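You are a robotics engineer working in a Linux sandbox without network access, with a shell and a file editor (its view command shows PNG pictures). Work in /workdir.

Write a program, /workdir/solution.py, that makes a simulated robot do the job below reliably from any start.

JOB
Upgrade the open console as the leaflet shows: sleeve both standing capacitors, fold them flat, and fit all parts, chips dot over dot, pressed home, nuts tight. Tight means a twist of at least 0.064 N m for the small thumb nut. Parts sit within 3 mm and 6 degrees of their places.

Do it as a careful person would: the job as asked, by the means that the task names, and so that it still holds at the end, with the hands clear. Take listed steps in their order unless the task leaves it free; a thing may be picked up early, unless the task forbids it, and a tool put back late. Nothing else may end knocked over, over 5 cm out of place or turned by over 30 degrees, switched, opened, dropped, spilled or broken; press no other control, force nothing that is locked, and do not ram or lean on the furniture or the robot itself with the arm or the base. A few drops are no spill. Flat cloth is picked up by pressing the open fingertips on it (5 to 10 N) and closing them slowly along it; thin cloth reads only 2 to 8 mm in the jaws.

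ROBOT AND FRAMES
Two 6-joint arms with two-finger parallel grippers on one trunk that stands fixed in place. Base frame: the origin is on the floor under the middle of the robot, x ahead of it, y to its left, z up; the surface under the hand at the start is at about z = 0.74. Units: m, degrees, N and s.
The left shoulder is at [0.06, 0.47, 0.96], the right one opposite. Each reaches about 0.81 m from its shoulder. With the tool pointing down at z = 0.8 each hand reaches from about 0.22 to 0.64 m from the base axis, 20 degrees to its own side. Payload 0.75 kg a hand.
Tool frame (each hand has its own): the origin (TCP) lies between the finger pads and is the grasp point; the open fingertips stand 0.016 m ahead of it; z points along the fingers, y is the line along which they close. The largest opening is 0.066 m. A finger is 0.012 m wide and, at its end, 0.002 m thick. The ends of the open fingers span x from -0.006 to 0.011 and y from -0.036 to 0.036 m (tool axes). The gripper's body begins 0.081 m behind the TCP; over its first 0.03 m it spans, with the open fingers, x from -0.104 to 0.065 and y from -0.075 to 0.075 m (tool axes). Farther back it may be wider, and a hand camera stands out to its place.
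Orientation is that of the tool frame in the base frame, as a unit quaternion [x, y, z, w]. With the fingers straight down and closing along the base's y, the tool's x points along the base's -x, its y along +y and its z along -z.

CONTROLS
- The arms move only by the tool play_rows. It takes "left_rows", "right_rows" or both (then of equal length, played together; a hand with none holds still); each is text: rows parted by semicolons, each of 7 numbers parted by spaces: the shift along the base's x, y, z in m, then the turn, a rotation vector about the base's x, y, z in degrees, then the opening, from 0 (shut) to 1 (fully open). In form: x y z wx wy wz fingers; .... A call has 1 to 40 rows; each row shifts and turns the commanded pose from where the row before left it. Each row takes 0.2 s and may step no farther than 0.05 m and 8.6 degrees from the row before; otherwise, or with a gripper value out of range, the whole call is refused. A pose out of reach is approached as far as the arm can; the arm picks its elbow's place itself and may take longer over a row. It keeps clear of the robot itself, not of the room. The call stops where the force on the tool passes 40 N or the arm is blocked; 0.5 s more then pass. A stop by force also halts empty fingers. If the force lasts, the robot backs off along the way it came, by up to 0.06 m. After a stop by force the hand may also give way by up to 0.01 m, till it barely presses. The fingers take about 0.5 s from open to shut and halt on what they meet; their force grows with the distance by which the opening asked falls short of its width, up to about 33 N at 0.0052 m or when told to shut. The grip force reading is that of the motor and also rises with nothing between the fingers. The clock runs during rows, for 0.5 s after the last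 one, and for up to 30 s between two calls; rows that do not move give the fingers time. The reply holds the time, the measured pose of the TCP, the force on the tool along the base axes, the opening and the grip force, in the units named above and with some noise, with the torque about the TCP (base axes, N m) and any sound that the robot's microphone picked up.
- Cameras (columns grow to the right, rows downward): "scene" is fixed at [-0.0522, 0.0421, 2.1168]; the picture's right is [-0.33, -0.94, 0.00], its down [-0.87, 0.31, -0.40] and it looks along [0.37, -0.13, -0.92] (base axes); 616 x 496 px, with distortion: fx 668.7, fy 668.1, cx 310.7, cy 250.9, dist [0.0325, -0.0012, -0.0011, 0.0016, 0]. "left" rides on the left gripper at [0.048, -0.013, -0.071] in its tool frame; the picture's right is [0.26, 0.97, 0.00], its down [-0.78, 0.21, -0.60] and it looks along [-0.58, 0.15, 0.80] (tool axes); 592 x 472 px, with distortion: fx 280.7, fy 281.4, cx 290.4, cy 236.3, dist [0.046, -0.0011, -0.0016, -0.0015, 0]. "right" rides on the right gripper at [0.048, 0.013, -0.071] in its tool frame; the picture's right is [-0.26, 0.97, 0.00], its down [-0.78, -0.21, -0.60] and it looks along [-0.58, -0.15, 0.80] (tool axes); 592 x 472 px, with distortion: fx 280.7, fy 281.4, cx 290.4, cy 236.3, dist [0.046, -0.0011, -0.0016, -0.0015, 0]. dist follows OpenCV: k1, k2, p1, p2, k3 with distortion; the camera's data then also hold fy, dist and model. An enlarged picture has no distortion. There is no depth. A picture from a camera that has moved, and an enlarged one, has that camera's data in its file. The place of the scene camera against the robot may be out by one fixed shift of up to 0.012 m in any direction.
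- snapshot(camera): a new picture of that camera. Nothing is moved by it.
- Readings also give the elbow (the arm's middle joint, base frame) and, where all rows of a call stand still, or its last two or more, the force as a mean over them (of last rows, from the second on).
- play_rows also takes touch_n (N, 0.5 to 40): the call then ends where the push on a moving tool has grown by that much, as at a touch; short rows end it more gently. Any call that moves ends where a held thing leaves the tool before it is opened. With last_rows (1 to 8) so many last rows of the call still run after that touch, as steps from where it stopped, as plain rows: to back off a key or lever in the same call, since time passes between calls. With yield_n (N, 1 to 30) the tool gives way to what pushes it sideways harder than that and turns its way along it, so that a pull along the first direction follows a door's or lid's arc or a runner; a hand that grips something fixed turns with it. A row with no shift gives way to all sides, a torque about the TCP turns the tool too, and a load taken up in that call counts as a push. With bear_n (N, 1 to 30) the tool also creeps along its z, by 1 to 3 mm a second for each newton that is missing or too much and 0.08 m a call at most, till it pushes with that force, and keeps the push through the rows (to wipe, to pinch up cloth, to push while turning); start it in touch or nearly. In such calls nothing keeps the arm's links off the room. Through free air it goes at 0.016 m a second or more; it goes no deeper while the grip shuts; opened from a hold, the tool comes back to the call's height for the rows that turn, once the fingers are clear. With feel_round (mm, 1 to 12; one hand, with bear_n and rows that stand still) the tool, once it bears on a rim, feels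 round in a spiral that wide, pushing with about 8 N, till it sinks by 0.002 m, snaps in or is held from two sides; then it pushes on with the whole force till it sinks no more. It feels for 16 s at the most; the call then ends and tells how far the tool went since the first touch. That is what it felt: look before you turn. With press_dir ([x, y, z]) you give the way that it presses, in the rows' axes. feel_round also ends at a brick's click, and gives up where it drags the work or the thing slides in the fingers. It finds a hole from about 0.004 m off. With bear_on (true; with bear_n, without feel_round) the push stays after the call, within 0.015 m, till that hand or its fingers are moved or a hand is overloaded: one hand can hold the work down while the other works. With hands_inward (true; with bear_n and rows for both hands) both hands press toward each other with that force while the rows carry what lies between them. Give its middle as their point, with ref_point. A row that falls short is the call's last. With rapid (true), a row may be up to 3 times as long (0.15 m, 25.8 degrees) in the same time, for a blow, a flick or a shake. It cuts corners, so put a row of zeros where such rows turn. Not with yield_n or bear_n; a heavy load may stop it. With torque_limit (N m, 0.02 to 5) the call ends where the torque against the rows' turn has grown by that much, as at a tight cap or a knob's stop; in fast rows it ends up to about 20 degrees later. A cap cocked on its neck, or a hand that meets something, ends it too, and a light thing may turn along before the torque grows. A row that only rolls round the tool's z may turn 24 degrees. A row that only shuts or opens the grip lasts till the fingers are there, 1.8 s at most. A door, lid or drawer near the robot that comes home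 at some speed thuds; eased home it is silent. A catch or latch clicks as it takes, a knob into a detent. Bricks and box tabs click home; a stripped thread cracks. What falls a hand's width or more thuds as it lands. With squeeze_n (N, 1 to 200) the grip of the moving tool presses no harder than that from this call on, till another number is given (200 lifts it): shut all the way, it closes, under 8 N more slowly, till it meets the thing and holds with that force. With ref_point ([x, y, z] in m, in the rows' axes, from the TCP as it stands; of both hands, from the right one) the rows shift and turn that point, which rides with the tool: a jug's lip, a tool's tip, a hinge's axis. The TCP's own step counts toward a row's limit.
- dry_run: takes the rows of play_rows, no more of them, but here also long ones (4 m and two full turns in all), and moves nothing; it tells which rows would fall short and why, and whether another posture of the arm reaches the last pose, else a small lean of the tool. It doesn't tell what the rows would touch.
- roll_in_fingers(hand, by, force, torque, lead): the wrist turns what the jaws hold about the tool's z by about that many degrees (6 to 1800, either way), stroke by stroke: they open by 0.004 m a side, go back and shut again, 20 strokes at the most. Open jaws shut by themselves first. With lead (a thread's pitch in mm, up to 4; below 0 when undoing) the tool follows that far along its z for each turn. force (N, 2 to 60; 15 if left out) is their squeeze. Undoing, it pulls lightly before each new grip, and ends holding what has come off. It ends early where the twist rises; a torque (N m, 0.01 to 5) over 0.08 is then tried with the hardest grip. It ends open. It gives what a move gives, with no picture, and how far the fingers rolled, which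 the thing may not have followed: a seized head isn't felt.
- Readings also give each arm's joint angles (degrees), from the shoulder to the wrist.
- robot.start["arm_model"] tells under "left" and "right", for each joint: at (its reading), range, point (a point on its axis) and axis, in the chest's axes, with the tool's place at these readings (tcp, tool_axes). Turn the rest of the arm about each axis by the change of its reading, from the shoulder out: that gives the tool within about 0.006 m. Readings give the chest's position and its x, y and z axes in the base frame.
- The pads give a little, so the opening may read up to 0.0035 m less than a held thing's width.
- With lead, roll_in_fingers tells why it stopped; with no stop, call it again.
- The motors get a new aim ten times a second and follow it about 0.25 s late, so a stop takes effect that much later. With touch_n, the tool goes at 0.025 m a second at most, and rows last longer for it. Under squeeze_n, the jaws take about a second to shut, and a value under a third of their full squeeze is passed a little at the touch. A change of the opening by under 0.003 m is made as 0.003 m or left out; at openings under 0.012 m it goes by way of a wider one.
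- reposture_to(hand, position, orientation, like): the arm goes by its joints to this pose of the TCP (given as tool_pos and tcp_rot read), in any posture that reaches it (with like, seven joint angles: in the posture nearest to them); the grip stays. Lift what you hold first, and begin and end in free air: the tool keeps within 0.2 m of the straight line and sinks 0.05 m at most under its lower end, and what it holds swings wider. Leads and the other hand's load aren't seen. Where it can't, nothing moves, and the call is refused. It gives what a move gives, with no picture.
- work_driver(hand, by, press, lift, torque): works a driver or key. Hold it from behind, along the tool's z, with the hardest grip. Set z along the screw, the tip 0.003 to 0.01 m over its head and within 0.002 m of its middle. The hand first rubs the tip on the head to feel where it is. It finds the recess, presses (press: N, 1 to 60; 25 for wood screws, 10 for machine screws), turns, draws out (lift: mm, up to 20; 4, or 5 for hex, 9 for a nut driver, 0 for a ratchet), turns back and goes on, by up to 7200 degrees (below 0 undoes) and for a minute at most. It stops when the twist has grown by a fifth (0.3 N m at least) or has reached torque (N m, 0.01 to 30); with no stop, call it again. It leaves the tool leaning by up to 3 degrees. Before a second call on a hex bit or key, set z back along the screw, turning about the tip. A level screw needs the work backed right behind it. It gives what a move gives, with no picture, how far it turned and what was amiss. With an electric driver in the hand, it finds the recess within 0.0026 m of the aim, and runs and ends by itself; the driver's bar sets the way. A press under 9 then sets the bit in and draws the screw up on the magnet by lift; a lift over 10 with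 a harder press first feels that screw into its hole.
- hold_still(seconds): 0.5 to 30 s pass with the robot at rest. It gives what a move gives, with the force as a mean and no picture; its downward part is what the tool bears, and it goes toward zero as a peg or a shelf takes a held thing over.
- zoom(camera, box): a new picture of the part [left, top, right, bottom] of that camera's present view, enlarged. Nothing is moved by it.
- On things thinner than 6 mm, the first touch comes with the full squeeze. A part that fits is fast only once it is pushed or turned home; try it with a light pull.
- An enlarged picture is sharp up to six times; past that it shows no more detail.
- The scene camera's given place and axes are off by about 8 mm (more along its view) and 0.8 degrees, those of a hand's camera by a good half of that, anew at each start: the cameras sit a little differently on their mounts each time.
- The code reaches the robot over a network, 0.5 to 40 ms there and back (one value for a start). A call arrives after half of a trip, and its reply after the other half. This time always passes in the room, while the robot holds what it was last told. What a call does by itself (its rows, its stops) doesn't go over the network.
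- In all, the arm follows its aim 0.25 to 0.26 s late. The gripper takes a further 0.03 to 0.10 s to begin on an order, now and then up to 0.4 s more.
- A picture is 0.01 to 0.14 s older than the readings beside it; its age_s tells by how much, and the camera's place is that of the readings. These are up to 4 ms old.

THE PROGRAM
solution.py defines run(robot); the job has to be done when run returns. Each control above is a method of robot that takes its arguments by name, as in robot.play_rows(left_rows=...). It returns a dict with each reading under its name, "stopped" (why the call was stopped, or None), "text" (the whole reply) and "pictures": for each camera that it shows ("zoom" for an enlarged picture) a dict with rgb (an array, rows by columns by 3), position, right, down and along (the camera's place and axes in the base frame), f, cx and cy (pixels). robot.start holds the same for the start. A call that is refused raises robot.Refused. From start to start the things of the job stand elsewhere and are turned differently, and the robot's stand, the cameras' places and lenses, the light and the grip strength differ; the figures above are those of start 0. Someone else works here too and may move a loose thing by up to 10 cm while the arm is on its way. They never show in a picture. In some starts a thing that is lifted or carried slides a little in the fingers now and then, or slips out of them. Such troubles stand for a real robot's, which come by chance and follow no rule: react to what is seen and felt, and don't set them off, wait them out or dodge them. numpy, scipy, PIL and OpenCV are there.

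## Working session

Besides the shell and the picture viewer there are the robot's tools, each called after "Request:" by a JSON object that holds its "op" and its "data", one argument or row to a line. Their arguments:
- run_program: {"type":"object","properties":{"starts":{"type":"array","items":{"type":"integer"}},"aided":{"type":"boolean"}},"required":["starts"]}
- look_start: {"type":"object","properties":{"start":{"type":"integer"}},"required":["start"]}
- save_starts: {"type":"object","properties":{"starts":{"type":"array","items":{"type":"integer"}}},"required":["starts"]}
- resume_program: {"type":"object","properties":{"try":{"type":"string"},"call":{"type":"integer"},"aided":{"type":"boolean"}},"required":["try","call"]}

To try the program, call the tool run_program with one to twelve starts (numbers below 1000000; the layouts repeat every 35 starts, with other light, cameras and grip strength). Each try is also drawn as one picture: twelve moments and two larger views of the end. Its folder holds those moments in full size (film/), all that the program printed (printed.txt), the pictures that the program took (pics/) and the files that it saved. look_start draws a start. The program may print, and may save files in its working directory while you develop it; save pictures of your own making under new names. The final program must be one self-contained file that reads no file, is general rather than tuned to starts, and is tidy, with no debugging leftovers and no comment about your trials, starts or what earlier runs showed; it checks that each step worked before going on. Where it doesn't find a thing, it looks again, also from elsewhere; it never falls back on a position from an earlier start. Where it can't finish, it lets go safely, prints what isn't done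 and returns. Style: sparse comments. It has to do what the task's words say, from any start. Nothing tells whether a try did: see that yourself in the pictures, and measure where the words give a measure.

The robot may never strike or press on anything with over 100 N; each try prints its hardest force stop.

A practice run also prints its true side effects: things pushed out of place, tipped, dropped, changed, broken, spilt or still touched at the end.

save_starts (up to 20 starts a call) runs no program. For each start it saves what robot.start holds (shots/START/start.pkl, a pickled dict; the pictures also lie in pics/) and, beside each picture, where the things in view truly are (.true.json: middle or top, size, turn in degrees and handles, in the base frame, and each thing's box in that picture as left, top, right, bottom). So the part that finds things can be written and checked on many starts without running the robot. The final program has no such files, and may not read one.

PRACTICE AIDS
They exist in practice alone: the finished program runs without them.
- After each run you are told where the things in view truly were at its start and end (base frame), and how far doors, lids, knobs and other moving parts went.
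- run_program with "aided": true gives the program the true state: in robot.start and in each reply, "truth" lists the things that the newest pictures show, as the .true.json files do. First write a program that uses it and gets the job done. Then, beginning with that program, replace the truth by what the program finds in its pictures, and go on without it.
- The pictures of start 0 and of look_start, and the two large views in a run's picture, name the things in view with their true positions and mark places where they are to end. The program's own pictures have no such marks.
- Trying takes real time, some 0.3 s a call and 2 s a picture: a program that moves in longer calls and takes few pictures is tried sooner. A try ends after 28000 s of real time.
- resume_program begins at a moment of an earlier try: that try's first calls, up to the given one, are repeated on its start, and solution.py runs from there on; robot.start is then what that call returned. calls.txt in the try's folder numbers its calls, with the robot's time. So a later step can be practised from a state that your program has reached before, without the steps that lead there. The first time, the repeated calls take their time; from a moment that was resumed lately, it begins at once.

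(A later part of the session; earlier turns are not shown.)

```bash
cd /workdir; ls; wc -l src/*.py dev/*.py
```

```text
dev
mont.py
pics
runs
shots
solution.py
src
start0
tmp
    77 src/a_base.py
   318 src/b_shape.py
    39 src/c_hand.py
   224 src/c_models.py
   311 src/d_arm.py
   141 src/e_room.py
   191 src/f_bench.py
    43 src/g_sight.py
   123 src/h_plan.py
   202 src/i_hands.py
    23 dev/aid.py
    48 dev/ba.py
    40 dev/board0.py
    47 dev/cal1.py
    55 dev/cal2.py
    21 dev/coll.py
    41 dev/dv.py
    98 dev/exp1.py
    94 dev/exp2.py
    98 dev/exp3.py
   108 dev/exp4.py
    30 dev/fing.py
    60 dev/fing2.py
    36 dev/fr0.py
    32 dev/fr1.py
    28 dev/fr2.py
    18 dev/fr3.py
     8 dev/heard.py
    94 dev/k0.py
    12 dev/look.py
    17 dev/mos.py
    67 dev/pm0.py
    12 dev/sfm.py
     8 dev/show.py
    40 dev/spy.py
    29 dev/t1.py
    19 dev/t10.py
     4 dev/t11.py
    10 dev/t12.py
     8 dev/t13.py
    23 dev/t2.py
    12 dev/t3.py
     5 dev/t4.py
    15 dev/t5.py
    12 dev/t6.py
    10 dev/t7.py
     6 dev/t8.py
    12 dev/t9.py
    40 dev/tray0.py
  3009 total
```

```bash
cd /workdir; cat src/a_base.py src/b_shape.py src/c_hand.py
```

```text
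import copy
import itertools
import re

import cv2
import numpy as np
from scipy.spatial.transform import Rotation
import spy  #dev

cv2.setNumThreads(1)

# Lengths are in millimetres and angles in radians; only the robot's controls use metres and degrees.
DEG = np.pi / 180
EX, EY, EZ = np.eye(3)


def rot(axis, angle=1.0):
    return cv2.Rodrigues(np.asarray(axis, float) * angle)[0]


def rotvec(R):
    return Rotation.from_matrix(R).as_rotvec()


def pose(R=None, p=(0, 0, 0)):
    M = np.eye(4)
    M[:3, 3] = p
    if R is not None:
        M[:3, :3] = R
    return M


def shift(*p):
    return pose(None, np.ravel(p))


def inv(M):
    return pose(M[:3, :3].T, -M[:3, :3].T @ M[:3, 3])


def apply(M, P):
    return np.asarray(P) @ M[:3, :3].T + M[:3, 3]


def twist(x):
    return pose(rot(x[3:]), x[:3])


def untwist(M):
    return np.r_[M[:3, 3], rotvec(M[:3, :3])]


def norm(v):
    return np.linalg.norm(v, axis=-1)


def unit(v):
    return v / (norm(v)[..., None] + 1e-12)


def angle(a, b):
    return np.arccos(np.clip(np.sum(unit(a) * unit(b), -1), -1, 1))


def swing(a, b):
    """The shortest turn that takes direction a to direction b."""
    return rot(unit(np.cross(a, b)), angle(a, b))


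def apart(A, B):
    d = untwist(inv(A) @ B)
    return norm(d[:3]), norm(d[3:])


def blend(A, B, s):
    turn = rot(rotvec(B[:3, :3] @ A[:3, :3].T), s)
    return pose(turn @ A[:3, :3], A[:3, 3] + s * (B[:3, 3] - A[:3, 3]))
from a_base import *


# ---------------------------------------------------------------- shapes and pictures

class Piece:
    """A box or a cylinder; with no thickness along its axis, a marking on a face.

    tone is +1 where it is brighter than what lies round it, -1 where darker and 0 where either.
    """

    def __init__(self, lo, hi, tone=0, paint=None, axis=2, round_=False, facing=1, weight=1.0, corner=0.0):
        self.lo, self.hi = np.array(lo, float), np.array(hi, float)
        self.tone, self.paint, self.axis, self.round = tone, paint, axis, round_
        self.facing, self.weight, self.corner = facing, weight, corner
        self.flat = self.hi[axis] - self.lo[axis] < 1e-6


def box(x, y, z, *args, **kw):
    spans = [s if np.ndim(s) else (-s / 2, s / 2) for s in (x, y, z)]
    return Piece([s[0] for s in spans], [s[1] for s in spans], *args, **kw)


def span(middle, size):
    return middle - size / 2, middle + size / 2


def rod(a, b, diameter, ends, *args, axis=2, **kw):
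    spans = [span(a, diameter), span(b, diameter)]
    spans.insert(axis, ends if np.ndim(ends) else (ends, ends))
    return box(*spans, *args, axis=axis, round_=True, **kw)


class Shape:
    """Points along the edges of a set of pieces, and which of them an eye sees."""

    def __init__(self, pieces, step=1.5):
        self.pieces, self.step = pieces, step
        rows = []
        for k, p in enumerate(pieces):
            if p.weight:
                rows += [np.r_[row, k] for row in (self._rims(p) if p.round else self._borders(p))]
        rows = np.array(rows)
        self.point, self.along, self.face_a, self.face_b = (rows[:, i:i + 3] for i in (0, 3, 6, 9))
        self.owner = rows[:, 12].astype(int)
        self.tone = np.array([p.tone for p in pieces])
        self.weight = np.array([p.weight for p in pieces])
        self.flat = np.array([p.flat for p in pieces])
        self.size = np.array([np.sort(p.hi - p.lo)[1] for p in pieces])
        self.solids = [p for p in pieces if not p.flat]
        self.lo = np.min([p.lo for p in pieces], 0)
        self.hi = np.max([p.hi for p in pieces], 0)

    def _borders(self, p):
        E = np.eye(3)
        for i in range(3):
            j, k = (i + 1) % 3, (i + 2) % 3
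            if j == p.axis:
                j, k = k, j
            margin = p.corner if i != p.axis else 0
            length = p.hi[i] - p.lo[i] - 2 * margin
            if length < 0.5:
                continue
            n = int(np.clip(length / self.step, 1, 40))
            for sj in (-1, 1):
                for sk in ((p.facing,) if p.flat else (-1, 1)):
                    at = (p.lo + p.hi) / 2 + (sj * E[j] + sk * E[k]) * (p.hi - p.lo) / 2
                    if i == p.axis:
                        at -= (sj * E[j] + sk * E[k]) * p.corner * 0.2
                    for s in (np.arange(n) + 0.5) / n - 0.5:
                        yield np.r_[at + s * length * E[i], E[i], sk * E[k], sj * E[j]]

    def _rims(self, p):
        E = np.eye(3)
        i, j, k = p.axis, (p.axis + 1) % 3, (p.axis + 2) % 3
        radius = (p.hi[j] - p.lo[j]) / 2
        n = 4 * int(np.clip(np.ceil(1.6 * radius / self.step), 1, 10))
        for si in ((p.facing,) if p.flat else (-1, 1)):
            for a in (np.arange(n) + 0.5) * 2 * np.pi / n:
                out = np.cos(a) * E[j] + np.sin(a) * E[k]
                at = (p.lo + p.hi) / 2 + si * E[i] * (p.hi - p.lo) / 2 + radius * out
                yield np.r_[at, np.cross(E[i], out), si * E[i], out]

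    def hides(self, eye, points, margin=0.0):
        """Which of the points lie behind a solid piece, seen from the eye."""
        hidden = np.zeros(len(points), bool)
        ray = eye - points
        ray[np.abs(ray) < 1e-6] = 1e-6
        start = 0.25 / norm(ray)
        for p in self.solids:
            grow = margin - 0.04
            a, b = (p.lo - grow - points) / ray, (p.hi + grow - points) / ray
            near, far = np.minimum(a, b), np.maximum(a, b)
            enter = np.maximum(np.maximum(near[:, 0], near[:, 1]), np.maximum(near[:, 2], start))
            leave = np.minimum(np.minimum(far[:, 0], far[:, 1]), np.minimum(far[:, 2], 1))
            hit = enter < leave
            if p.round and hit.any():
                across = [i for i in range(3) if i != p.axis]
                o, d = (points[hit] - (p.lo + p.hi) / 2)[:, across], ray[hit][:, across]
                t = np.clip(-np.sum(o * d, 1) / np.sum(d * d, 1), enter[hit], leave[hit])
                hit[hit] = norm(o + t[:, None] * d) < (p.hi - p.lo)[across[0]] / 2 + grow
            hidden |= hit
        return hidden

    def edges(self, eye, keep=None):
        """Seen edge points: place, direction, way out of the piece, tone, weight, size and piece."""
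        ray = unit(eye - self.point)
        a, b = np.sum(ray * self.face_a, 1), np.sum(ray * self.face_b, 1)
        flat = self.flat[self.owner]
        seen = np.where(flat, a > 0.2, np.maximum(a, b) > 0.02)
        crease = ~flat & (np.minimum(a, b) > 0.02)
        out = np.where((flat | (a > b))[:, None], self.face_b, self.face_a)
        parts = [(self.point[seen], self.along[seen], out[seen], crease[seen], self.owner[seen])]
        for k, p in enumerate(self.pieces):
            if p.round and not p.flat and p.weight:
                axis, middle = np.eye(3)[p.axis], (p.lo + p.hi) / 2
                length, radius = (p.hi - p.lo) @ axis, (p.hi - p.lo)[p.axis - 1] / 2
                to_eye = (eye - middle) * (1 - axis)
                c = radius / (norm(to_eye) + 1e-9)
                if c < 0.9:
                    n = max(1, int(length / self.step))
                    run = ((np.arange(n) + 0.5) / n - 0.5)[:, None] * length * axis + middle
                    for side in (-1, 1):
                        o = c * unit(to_eye) + side * np.sqrt(1 - c * c) * np.cross(axis, unit(to_eye))
                        parts.append((run + radius * o, np.tile(axis, (n, 1)), np.tile(o, (n, 1)),
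                                      np.zeros(n, bool), np.full(n, k)))
        P, along, out, crease, owner = (np.concatenate(c) for c in zip(*parts))
        use = np.arange(len(P)) if keep is None else np.flatnonzero(keep(P))
        use = use[~self.hides(eye, P[use])]
        crease, owner = crease[use], owner[use]
        return (P[use], along[use], out[use], np.where(crease, 0, self.tone[owner]),
                self.weight[owner] * np.where(crease, 0.35, 1), self.size[owner], owner)


class View:
    """A picture without distortion, with the camera's pose and a mask of what is in the way."""

    def __init__(self, picture, camera):
        self.rgb = np.asarray(picture['rgb'])
        self.f, self.middle = picture['f'], np.array([picture['cx'], picture['cy']])
        self.camera = camera
        self.blocked = np.zeros(self.rgb.shape[:2], np.uint8)
        self._soft = {}

    def soft(self, sigma):
        sigma = 2 ** (round(2 * np.log2(max(sigma, 0.7))) / 2)
        if sigma not in self._soft:
            self._soft[sigma] = cv2.GaussianBlur(self.rgb.astype(np.float32), (0, 0), sigma)
        return self._soft[sigma]

    def pixel(self, c):
        return c[..., :2] / np.maximum(c[..., 2:], 1.0) * self.f + self.middle

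    def project(self, P):
        return self.pixel(apply(inv(self.camera), P))

    def rays(self, u):
        flat = (np.asarray(u, float) - self.middle) / self.f
        return np.concatenate([flat, np.ones_like(flat[..., :1])], -1) @ self.camera[:3, :3].T

    def on_level(self, u, z):
        d, eye = self.rays(u), self.camera[:3, 3]
        return eye + d * (z - eye[2]) / np.minimum(d[..., 2:], -0.05)

    def free(self, u, border=3):
        h, w = self.blocked.shape
        x, y = u[..., 0], u[..., 1]
        inside = (x > border) & (x < w - 1 - border) & (y > border) & (y < h - 1 - border)
        return inside & (self.blocked[np.clip(y, 0, h - 1).astype(int), np.clip(x, 0, w - 1).astype(int)] == 0)


def sample(image, u):
    u = u.astype(np.float32)
    return cv2.remap(image, u[..., 0], u[..., 1], cv2.INTER_LINEAR, borderMode=cv2.BORDER_REPLICATE)


def project_edges(view, local, P, along, out):
    """Pixels of edge points and their outward normals in the picture; local is the shape's pose in the camera."""
    c = apply(local, P)
    u = view.pixel(c)
    t = unit(view.pixel(c + 0.1 * along @ local[:3, :3].T) - u)
    n = np.c_[t[:, 1], -t[:, 0]]
    n *= np.where(np.sum((view.pixel(c + 0.1 * out @ local[:3, :3].T) - u) * n, 1) < 0, -1, 1)[:, None]
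    return c, u, n


def find_steps(view, u, n, tone, stride, reach=6):
    """Offsets along n, in pixels, and strengths of the three clearest steps in colour near each point."""
    d = np.arange(-reach - 2, reach + 3) * stride
    line = u[:, None] + d[None, :, None] * n[:, None]
    aside = 1.3 * stride * np.c_[n[:, 1], -n[:, 0]][:, None]
    image = view.soft(0.7 * stride)
    v = (sample(image, line) + sample(image, line + aside) + sample(image, line - aside)) / 3
    g = v[:, :-2] - v[:, 2:]
    size = np.sqrt(np.mean(g * g, 2))
    mean = (v[:, :-2] + v[:, 2:]) / 2
    contrast = np.sqrt(np.mean((g / (0.7 * mean + 0.3 * mean.mean(2, keepdims=True) + 14)) ** 2, 2))[:, 1:-1]
    contrast *= np.where(g[:, 1:-1].sum(2) * tone[:, None] < 0, 0.2, 1)
    a, b, c = size[:, :-2], size[:, 1:-1], size[:, 2:]
    strength = np.where((b >= a) & (b > c), contrast ** 2 / (contrast ** 2 + 0.09 ** 2), 0)
    offset = d[2:-2] + stride * 0.5 * (a - c) / np.minimum(a - 2 * b + c, -1e-6)
    rank = np.argsort(-strength * (1 + contrast), 1)[:, :3]
    return np.take_along_axis(offset, rank, 1), np.take_along_axis(strength, rank, 1)


class Fit:
    def __init__(self, M, score=0.0, seen=0.0, info=None):
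        self.pose, self.score, self.seen = M, score, seen
        self.info = np.zeros((6, 6)) if info is None else info


def stiffness(mm, degrees):
    """Information matrix of a pose that is known to so many mm and degrees."""
    return np.diag(1 / np.r_[np.broadcast_to(mm, 3), np.broadcast_to(degrees, 3) * DEG] ** 2)


def fit_edges(shape, view, M, reach, prior=None, anchor=None, finest=1.0, screens=()):
    """Moves the pose M until the shape's edges lie on the picture's, searching within reach pixels at first.

    prior (in the shape's axes) holds the pose near anchor. screens are (shape, pose) that may hide it.
    """
    anchor = M if anchor is None else anchor
    prior = stiffness(30, 30) if prior is None else prior
    to_camera = inv(view.camera)
    strides = [max(reach / 6, finest)]
    while strides[-1] > finest:
        strides.append(max(strides[-1] / 1.8, finest))
    result = Fit(M)
    for stride in [strides[0]] + strides + [finest]:
        local = to_camera @ M
        P, along, out, tone, weight, size, owner = shape.edges(
            inv(local)[:3, 3], lambda P: view.free(view.pixel(apply(local, P))))
        c, u, n = project_edges(view, local, P, along, out)
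        use = size * view.f / c[:, 2] > (2.5 * stride if stride > finest else 1.0)
        for other, place in screens:
            use &= ~other.hides(apply(inv(place), view.camera[:3, 3]), apply(inv(place) @ M, P), 0.5)
        if use.sum() < 8:
            return Fit(M)
        P, tone, weight, c, u, n, owner = (v[use] for v in (P, tone, weight, c, u, n, owner))
        offset, strength = find_steps(view, u, n, tone, stride)
        pull = np.c_[n, -np.sum(n * c[:, :2], 1) / c[:, 2]] * view.f / c[:, 2:] @ local[:3, :3]
        J = np.c_[pull, np.cross(P, pull)]
        off_anchor, x = untwist(inv(anchor) @ M), np.zeros(6)
        for sigma in np.array([3.5, 2.5, 1.7, 1.2, 0.9]) * stride:
            w = strength * np.exp(-0.5 * ((offset - (J @ x)[:, None]) / sigma) ** 2)
            total = w.sum(1) + 1e-9
            trust = weight * total / (total + 0.15) / (3 * stride) ** 2
            info = J.T * trust @ J
            x = np.linalg.solve(info + prior, J.T @ (trust * np.sum(w * offset, 1) / total) - prior @ off_anchor)
        M = M @ twist(x)
        support = np.max(strength * np.exp(-0.5 * ((offset - (J @ x)[:, None]) / (1.2 * stride)) ** 2), 1)
        result = Fit(M, weight @ support / weight.sum(), weight.sum(), info)
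        result.points = P, u, n, support, weight, owner, np.sum(w * offset, 1) / total, trust, J  #dev
    return result


class Matcher:
    """Slides outlines over a coarse map of a picture's steps in colour."""

    WAYS = 16

    def __init__(self, view, stride):
        self.view, self.stride = view, max(stride, 1.0)
        h, w = view.blocked.shape
        grid = np.stack(np.meshgrid(np.arange(w / self.stride), np.arange(h / self.stride)), -1) * self.stride
        image = sample(view.soft(0.6 * self.stride), grid)
        mean = cv2.blur(image, (3, 3))
        scale = 0.7 * mean + 0.3 * mean.mean(2, keepdims=True) + 14
        gx, gy = (cv2.Sobel(image, cv2.CV_32F, *d, ksize=3, scale=0.25) / scale for d in ((1, 0), (0, 1)))
        xx, xy, yy = np.mean(gx * gx, 2), np.mean(gx * gy, 2), np.mean(gy * gy, 2)
        free = view.free(grid)
        maps = np.zeros((3, self.WAYS) + free.shape, np.float32)
        for k in range(self.WAYS):
            c, s = np.cos(2 * np.pi * k / self.WAYS), np.sin(2 * np.pi * k / self.WAYS)
            square = c * c * xx + 2 * c * s * xy + s * s * yy
            step = square / (square + 0.1 ** 2) * (square / (xx + yy + 1e-9)) ** 2
            falls = (c * gx + s * gy).sum(2) < 0
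            for tone, fits in enumerate((~falls, True, falls)):
                maps[tone, k] = np.where(free, step * np.where(fits, 1, 0.2), 0.25)
        self.pad = 60
        self.maps = np.pad(maps, ((0, 0), (0, 0), (self.pad,) * 2, (self.pad,) * 2), constant_values=0.2)

    def way(self, n):
        return np.round(np.arctan2(n[..., 1], n[..., 0]) / (2 * np.pi) * self.WAYS).astype(int) % self.WAYS

    def support(self, u, n, tone):
        at = np.clip(np.round(u / self.stride).astype(int) + self.pad, 0, np.array(self.maps.shape[:1:-1]) - 1)
        return self.maps[tone + 1, self.way(n), at[..., 1], at[..., 0]]

    def match(self, shape, M, radius, level=True):
        """The best place for the shape within radius of M, and its score; level keeps its height."""
        view = self.view
        local = inv(view.camera) @ M
        P, along, out, tone, weight, size, _ = shape.edges(inv(local)[:3, 3])
        c, u, n = project_edges(view, local, P, along, out)
        middle = apply(M, (shape.lo + shape.hi) / 2)
        depth = max(apply(inv(view.camera), middle)[2], 10)
        use = size * view.f / depth > 1.5 * self.stride
        r = int(np.clip(radius * view.f / depth / self.stride, 1, self.pad // 2 - 1))
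        if use.sum() < 6:
            return 0.0, M
        h, w = self.maps.shape[2:]
        at = np.clip(np.round(u[use] / self.stride).astype(int) + self.pad, r, [w - 1 - r, h - 1 - r])
        first = (((tone[use] + 1) * self.WAYS + self.way(n[use])) * h + at[:, 1]) * w + at[:, 0]
        dy, dx = np.mgrid[-r:r + 1, -r:r + 1].reshape(2, -1)
        score = weight[use] @ self.maps.ravel()[first[:, None] + dy * w + dx] / weight[use].sum()
        k = np.argmax(score * (1 - 0.1 * (dx * dx + dy * dy) / r ** 2))
        u = view.project(middle) + self.stride * np.array([dx[k], dy[k]])
        there = view.on_level(u, middle[2]) if level else view.camera[:3, 3] + depth * view.rays(u)
        return score[k], shift(there - middle) @ M


def track(shape, view, M, radius, prior, turns=(0,), screens=(), level=True, grain=0.8):
    """Finds a shape that lies within radius of M, turned about the vertical by about one of the given angles."""
    middle = apply(M, (shape.lo + shape.hi) / 2)
    matcher = Matcher(view, max(grain, radius / 25) * view.f / max(apply(inv(view.camera), middle)[2], 50))
    found = [matcher.match(shape, shift(middle) @ pose(rot(EZ, t * DEG)) @ shift(-middle) @ M, radius, level) for t in turns]
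    return fit_edges(shape, view, max(found, key=lambda f: f[0])[1], 2.5 * matcher.stride, prior, screens=screens)
from b_shape import *


# ---------------------------------------------------------------- the fingers as their own camera sees them
# Points of the finger on the tool's +y side, with y counted from half the opening.

TIP = 16.0
BLADE = np.array([[8.3, 0, 16], [-1.5, 0, 15.8], [8.3, 1.8, 16], [-1.5, 1.8, 15.8], [18.3, 23.8, -34], [18.3, 5, -34],
                  [-30.1, 7.9, -63], [-30.1, 30, -63]])
KNUCKLE = np.array([[18, 4.5, -34], [18, 24, -34], [23.5, 5.5, -40], [23.5, 30, -40], [28.5, 6.5, -48],
                    [28.5, 36, -48], [30.5, 7, -56], [30.5, 40, -56], [28.5, 8, -71], [28.5, 40, -71],
                    [-30.1, 7.9, -63], [-30.1, 40, -63]])


def both_fingers(points, gap):
    return [(points + [0, gap / 2, 0]) * [1, side, 1] for side in (-1, 1)]


class FingerOutline:
    def __init__(self, gap):
        lines = ((BLADE[1], np.array([-16.7, 4.16, -26]), -EX, 50), (BLADE[0], BLADE[1], EZ, 10),
                 (BLADE[2], BLADE[4], unit(EX + EY + EZ), 50))
        rows = np.concatenate([np.c_[a + np.linspace(0.05, 0.9, n)[:, None] * (b - a),
                                     np.tile(np.r_[unit(b - a), out], (n, 1))] for a, b, out, n in lines])
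        rows[:, 1] += gap / 2
        self.rows = np.r_[rows, rows * np.tile([1, -1, 1], 3)]

    def edges(self, eye, keep=None):
        rows = self.rows if keep is None else self.rows[keep(self.rows[:, :3])]
        ones = np.ones(len(rows))
        return rows[:, :3], rows[:, 3:6], rows[:, 6:], -ones, ones, 30 * ones, np.arange(len(rows))


def block_fingers(view, mount, gap):
    for points in both_fingers(BLADE, gap) + both_fingers(KNUCKLE, gap):
        c = apply(inv(mount), points)
        c[:, 2] = np.maximum(c[:, 2], 4)
        cv2.fillConvexPoly(view.blocked, cv2.convexHull(view.pixel(c).astype(np.int32)), 1)
    view.blocked = cv2.dilate(view.blocked, np.ones((3, 3), np.uint8), iterations=int(2 + view.f / 350))
```

```bash
cd /workdir; cat src/c_models.py
```

```text
from c_hand import *


# ---------------------------------------------------------------- the console
# Console frame: origin under its middle, x along it towards the A/V socket, y towards the cartridge slot.

PCB, SOCKET_TOP = 20.0, 24.4
CAPACITORS, CAP_PIVOT, CAP_TOP = ((-84, 2), (-52, 2)), 28.0, 52.0
STUDS, STUD_TOP = ((-20, -4), (70, -4)), 38.8
CAPACITOR = rod(0, 0, 6, (39.5 - CAP_PIVOT, CAP_TOP - CAP_PIVOT), weight=0.5)
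LEAD = rod(0, 0, 2, (0, 60 - CAP_PIVOT))


def socket(x, y, pins, length, foot, top):
    rings = [rod(x + (i - (pins - 1) / 2) * 2.54, y + s * 7.62, 1.9, top, 1, 'gold', weight=0.6)
             for i in range(pins) for s in (-1, 1)]
    return [box(span(x, length), span(y, 20), (foot, top - 0.1), -1, 'black', corner=0.5),
            box(span(x, length - 8), span(y, 8), (top, top), 1, 'green'),
            rod(x - length / 2 + 2, y, 2.7, top, 1, 'white')] + rings


def outline(xs, ys, width=0.9):
    return ([box(span(x, width), ys, (PCB, PCB), 1, weight=0.5) for x in xs]
            + [box(xs, span(y, width), (PCB, PCB), 1, weight=0.5) for y in ys])


def console_pieces():
    pieces = [box(261, 171.5, (2, 17.5), -1, corner=8, weight=0.3),
              box(249, 158.5, (PCB, PCB), 1, corner=4, weight=0.4)]
    for x, y, pins, length in ((-84, -56, 12, 33), (-30, -56, 12, 33), (28, -56, 14, 38), (25, -4, 20, 53)):
        pieces += socket(x, y, pins, length, PCB, SOCKET_TOP)
    pieces += [box(span(88, 52.7), span(-57.3, 14), (22.6, 24.3), -1, weight=0.5),
               box(span(104, 14), span(40, 48), (PCB, 27.1), 1, corner=0.5),
               box(span(104, 5.4), span(40, 36.4), (27.1, 27.1), -1),
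               box(span(24, 55.6), span(56, 8.7), (PCB, 34.8), -1, corner=0.5),
               box(span(-102, 26.6), span(42, 50.6), (PCB, 41.7), 0, corner=1, weight=0.6),
               box(span(-102, 25.4), span(42, 49.5), (41.8, 41.8), -1, corner=1, weight=0.6),
               box(span(-52, 14.2), span(58, 8.2), (22.6, 22.6), 1),
               box(span(-52, 9.9), span(58, 4.2), (22.8, 32.7), -1),
               box(span(-52, 10), span(59.6, 1), (32.7, 38.5), 0, weight=0.3),
               rod(76, 64, 9.7, (PCB, 33.2), -1), rod(-110, -8, 6.5, (PCB, 41.2)),
               box(span(-111, 11), span(-28.7, 3.8), (PCB, 32.5), corner=2, weight=0.3)]
    pieces += [rod(x, y, 3.5, (PCB, STUD_TOP), weight=0.4) for x, y in STUDS]
    pieces += [rod(x, y, 4.5, (22.3, 26.7), -1) for x, y in ((-76.1, 68.2), (-28.1, 70.2), (69.9, 36.2))]
    pieces += [box(span(24 + (i - 7.5) * 3, 1.55), span(56 + s * 1.8, 2), (34.9, 34.9), 1, weight=0.6)
               for i in range(16) for s in (-1, 1)]
    pieces += [box(span(x, 6), span(-72.1, 2.3), (21.8, 21.8), 1, corner=0.8) for x in (-106, -57, -2, 54)]
    pieces += [box(span(x, w), span(y, h), (21.9, 21.9), 1, weight=0.6) for x, y, w, h in (
        (-52.3, 25.9, 37, 5.8), (28.3, 29.9, 42.8, 5.8), (104.1, -11.3, 5.9, 23.6),
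        (-84, -17.3, 5.8, 23.6), (-52, -17.3, 5.8, 23.6))]
    pieces += outline((-29.8, 80), (-25.25, 17)) + outline((-90.4, -77.6), (-35.3, 5))
    pieces += outline((-58.2, -45.6), (-35.3, 5))
    pieces += [box(span(x, w), 150, (PCB, PCB), 1, weight=0.5) for x, w in ((-122.6, 2.9), (123, 3.6))]
    pieces += [box(238, span(y, 2.9), (PCB, PCB), 1, weight=0.5) for y in (-77.6, 77.6)]
    return pieces


# ---------------------------------------------------------------- the tray
# Tray frame: origin on its floor, in the middle.

TABLE, FLOOR = 740.0, 745.0
PADS = ((-25, 280, 20, 36), (-25, 200, 20, 36), (-95, 300, 20, 40), (35, -205, 20, 56), (-35, -235, 20, 60),
        (60, -305, 52, 18), (65, 295, 49, 25))
PEGS = ((-95, 230), (-95, 185))


def tray_pieces():
    return ([box(span(s * 147.5, 4.6), 712, (-5, 6), -1) for s in (-1, 1)]
            + [box(292, span(s * 357.5, 4.6), (-5, 6), -1) for s in (-1, 1)]
            + [box(span(x, a), span(y, b), (0, 8), 1, 'pink', weight=2) for x, y, a, b in PADS]
            + [rod(x, y, 5.4, (0, 9), -1) for x, y in PEGS])


# ---------------------------------------------------------------- the parts
# Each part's frame lies at the middle of its foot, with the console's axes once it is fitted.

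PAD_POINTS = np.array([[x, 0, z] for x in np.arange(-0.8, 8, 1.4) for z in np.arange(15.5, 9, -1.0)])
TIP_MIDDLE = np.array([3.4, 0, TIP])
DEPTHS = np.array([-2.4, -1.6, -0.8, 0, 0.8, 1.6, 2.4, 3.2, 4.2, 5.5, 7.5, 10])


class Grip:
    """Two opposite sides by which a part can be held: the axis across them and the box that they bound."""

    def __init__(self, axis, sides, cost=0.0, fits=True, slide=(0,), tip=TIP_MIDDLE):
        self.axis, self.lo, self.hi, self.cost, self.fits = axis, sides.lo, sides.hi, cost, fits
        self.slide, self.tip, self.width = slide, np.array(tip), (sides.hi - sides.lo)[axis]

    def holds(self):
        """For each way of coming in, tool poses in the part's frame and how poorly each holds."""
        across, middle, size = np.eye(3)[self.axis], (self.lo + self.hi) / 2, self.hi - self.lo
        others = [i for i in range(3) if i != self.axis]
        longer = np.eye(3)[max(others, key=lambda i: size[i])]
        for flip in (1, -1):
            for a in np.arange(48) * 7.5 * DEG:
                ahead = rot(across, a) @ np.eye(3)[others[1]]
                R = np.c_[np.cross(flip * across, ahead), flip * across, ahead]
                to_edge = np.min(size / 2 / (np.abs(ahead) + 1e-9))
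                tips = np.array([middle + s * longer + (d - to_edge) * ahead for s in self.slide for d in DEPTHS])
                pads = (PAD_POINTS - self.tip) @ R.T + tips[:, None] - middle
                area = 1.4 * np.clip(np.min((size / 2 - np.abs(pads))[..., others], -1) + 0.5, 0, 1).sum(1)
                poor = np.where(area > 4, 5 / (area + 1e-3), np.inf) + 0.02 * np.abs(np.repeat(self.slide, len(DEPTHS)))
                yield [pose(R, t - R @ self.tip) for t in tips], poor - 0.005 * np.tile(DEPTHS, len(self.slide))


class Kind:
    """What a part looks like, how it can be held and how it can lie."""

    def __init__(self, name, pieces, hull, grips, rests, turns=1, two_ended=False, squeeze=15):
        self.name, self.shape, self.hull, self.grips, self.squeeze = name, Shape(pieces, 1.0), hull, grips, squeeze
        self.round = turns > 2
        self.outer = np.concatenate([hull_points(p) for p in hull])
        self.middle = (self.outer.min(0) + self.outer.max(0)) / 2
        self.radius = norm(self.outer - self.middle).max()
        self.rests = [pose(R, -R @ self.middle * [1, 1, 0] - EZ * np.min(self.outer @ R[2])) for R in rests]
        ends = [np.eye(4)] + [pose(rot(EY, np.pi), 2 * self.middle * EZ)] * two_ended
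        self.likes = np.array([E @ pose(rot(EZ, 2 * np.pi * k / turns)) for E in ends for k in range(turns)])
        self._holds = None

    def holds(self):
        """Tool poses by way and place, their costs, and each way's grip."""
        if self._holds is None:
            count = len(DEPTHS) * max(len(g.slide) for g in self.grips)
            G, cost, grips = zip(*[(np.resize(G, (count, 4, 4)), np.resize(poor, count) + g.cost, g)
                                   for g in self.grips for G, poor in g.holds()])
            self._holds = np.array(G), np.array(cost), grips
        return self._holds


def corners(lo, hi):
    return np.array([[x, y, z] for x in (lo[0], hi[0]) for y in (lo[1], hi[1]) for z in (lo[2], hi[2])], float)


def hull_points(p):
    P = corners(p.lo, p.hi)
    if not p.round:
        return P
    middle, across = (p.lo + p.hi) / 2, np.arange(3) != p.axis
    turns = [rot(np.eye(3)[p.axis], a) for a in np.arange(4) * 22.5 * DEG]
    return np.concatenate([(P - middle) * np.where(across, 0.5 ** 0.5, 1) @ R + middle for R in turns])


UPRIGHT, UPSIDE_DOWN = np.eye(3), rot(EX, np.pi)
ON_SIDES, ON_ENDS = ([rot(axis, s * np.pi / 2) for s in (1, -1)] for axis in (EX, EY))


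def chip(name, pins, paint):
    length = pins * 2.54 + 1.6
    places = [((i - (pins - 1) / 2) * 2.54, s) for i in range(pins) for s in (-1, 1)]
    pieces = [box(length, 14, (4.6, 8), 0 if paint == 'orange' else -1, 'black'),
              box(length - 1, 13, (8.01, 8.01), 0, paint, weight=0),
              rod(3.5 - length / 2, 0, 4.5, 8.1, 1, 'white', weight=1.5)]
    pieces += [box(span(x, 1.45), span(s * 7.4, 0.7), (4.5, 6.3), weight=0.25) for x, s in places]
    pieces += [box(span(x, 0.5), span(s * 7.62, 0.25), (0, 4.5), weight=0.08) for x, s in places]
    grips = [Grip(1, box(length, 15.6, (2.5, 8)), slide=(0, -length / 4, length / 4)),
             Grip(0, box(length, 14, (4.6, 8)), 0.1), Grip(2, box(length, 14, (0, 8)), 2, False)]
    return Kind(name, pieces, [box(length, 15.6, (0, 8))], grips, [UPRIGHT, *ON_SIDES, UPSIDE_DOWN])


def card():
    board = box(108, 40, (10.4, 12), 0, 'purple', corner=3)
    pieces = [board, rod(-45, 0, 4.65, 12.05), rod(45, 0, 4.65, 12.05),
              box(span(-28, 11.7), span(15.45, 6.9), (12, 15.3), 1, 'yellow')]
    pieces += [box(span(x, 7.85), span(13.85, 7.2), (12, 13.3), -1, weight=0.5) for x in (-8.05, 5.95, 19.85)]
    pieces += socket(0, 0, 20, 53, 12, 16.4) + [box(52, 18, (4.4, 10.4), -1, weight=0.2)]
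    hull = [board, box(53, 20, (0, 16.4)), box(span(-28, 11.7), span(15.45, 6.9), (12, 15.3))]
    grips = [Grip(1, box(100, 40, (7, 12)), slide=(0, -14, 14)), Grip(1, box(53, 20, (12, 16.4)), 1.0)]
    return Kind('upgrade card', pieces, hull, grips, [UPRIGHT, UPSIDE_DOWN])


def jack():
    body, tongue = box(15.8, 54, (5, 27), -1, 'black', corner=0.5), box(4.5, 36, (0, 5), -1, weight=0.5)
    pieces, barrels = [body, tongue], []
    for y, paint in ((-17.15, 'yellow'), (0, 'white'), (17.15, 'red')):
        barrels.append(rod(y, 17, 8.15, (9.8, 17.8), 0, axis=0, weight=0.6))
        pieces += [rod(0, y, 8.9, 27.1, 1, paint), rod(y, 17, 12, (8, 9.8), 1, paint, axis=0, weight=0.6)]
    return Kind('jack block', pieces + barrels, [body, tongue] + barrels, [Grip(1, body)],
                [rot(EY, 39 * DEG), rot(EY, -np.pi / 2), UPSIDE_DOWN])


def heat_sink():
    pieces = [box(25.2, 9, (0, 25), -1, 'black'), box(10.65, 5, (25.1, 25.1), -1, weight=0.6)]
    pieces += [box(span((i - 2.5) * 5, 1.05), 16, (0, 25), -1, weight=1 if i % 5 == 0 else 0.5) for i in range(6)]
    body = box(26, 16, (0, 25))
    return Kind('heat sink', pieces, [body], [Grip(0, body), Grip(1, body, 0.2), Grip(2, body, 1, False)],
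                [UPRIGHT, ON_SIDES[0], ON_ENDS[0], UPSIDE_DOWN], 2)


def lid():
    body = box(29.3, 53, (0.2, 10), 0, 'metal')
    pieces = [body] + [rod(0, y, 4.2, 10.05, -1) for y in (-14, 14)]
    return Kind('modulator lid', pieces, [box(30.5, 54.5, (0, 10))], [Grip(0, body, slide=(0, -10, 10)), Grip(1, body, 0.2)],
                [UPRIGHT, ON_SIDES[0], ON_ENDS[0], UPSIDE_DOWN], 2)


def guide():
    body = box(72, 22, (0, 26), 0, 'grey', corner=2)
    pieces = [body, box(66.9, 16.9, (26.05, 26.05), -1, corner=1)]
    return Kind('cartridge guide', pieces, [body], [Grip(1, body, slide=(0, -16, 16)), Grip(2, body, 1, False)],
                [UPRIGHT, ON_SIDES[0], UPSIDE_DOWN], 2)


def tube(name, diameter, bore, length, tone, paint, collar=0.0, slide=(0,), tip=TIP_MIDDLE, **more):
    body = rod(0, 0, diameter, (collar, length), tone, paint)
    solids = [body] + [rod(0, 0, 9.4, (0, collar), tone, paint)] * (collar > 0)
    holes = [rod(0, 0, bore, length + 0.05, -1), rod(0, 0, bore, -0.05, -1, facing=-1)]
    grips = [Grip(1, box(4, diameter, (collar, length)), slide=slide, tip=tip),
             Grip(2, box(0.8 * diameter, 0.8 * diameter, (0, length)), 1, False, (0, -3, 3))]
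    rests = [UPRIGHT] * (length < 2 * diameter) + [ON_ENDS[0]] + [UPSIDE_DOWN] * (collar > 0)
    return Kind(name, solids + holes, solids, grips, rests, 24, collar == 0, **more)


MEMORY, BOOT, GRAPHICS = chip('memory chip', 12, 'black'), chip('boot chip', 14, 'orange'), chip('graphics chip', 20, 'black')
CARD, JACK, SINK, LID, GUIDE = card(), jack(), heat_sink(), lid(), guide()
SLEEVE = tube('sleeve', 8.5, 6.9, 26, -1, 'black', slide=(0, -6, 6), squeeze=5)
SPACER = tube('spacer', 11, 4.6, 11.4, 0, 'white')
NUT = tube('thumb nut', 13, 4.3, 13, 0, 'gold', 3.8, tip=(0, 0, TIP))
KINDS = (SLEEVE, BOOT, MEMORY, SPACER, CARD, NUT, GRAPHICS, LID, SINK, JACK, GUIDE)

STEPS = ([(SLEEVE, (*at, CAP_PIVOT + 2)) for at in CAPACITORS]
         + [(BOOT, (28, -56, 21)), (MEMORY, (-30, -56, 21)), (MEMORY, (-84, -56, 21))]
         + [(SPACER, (*at, 20.6)) for at in STUDS] + [(CARD, (25, -4, 21.3))] + [(NUT, (*at, 33.4)) for at in STUDS]
         + [(GRAPHICS, (25, -4, 34.3)), (LID, (-102, 42, 33.5)), (SINK, (-52, 58, 22.6)),
            (JACK, (104, 40, 20.9)), (GUIDE, (24, 56, PCB))])
```

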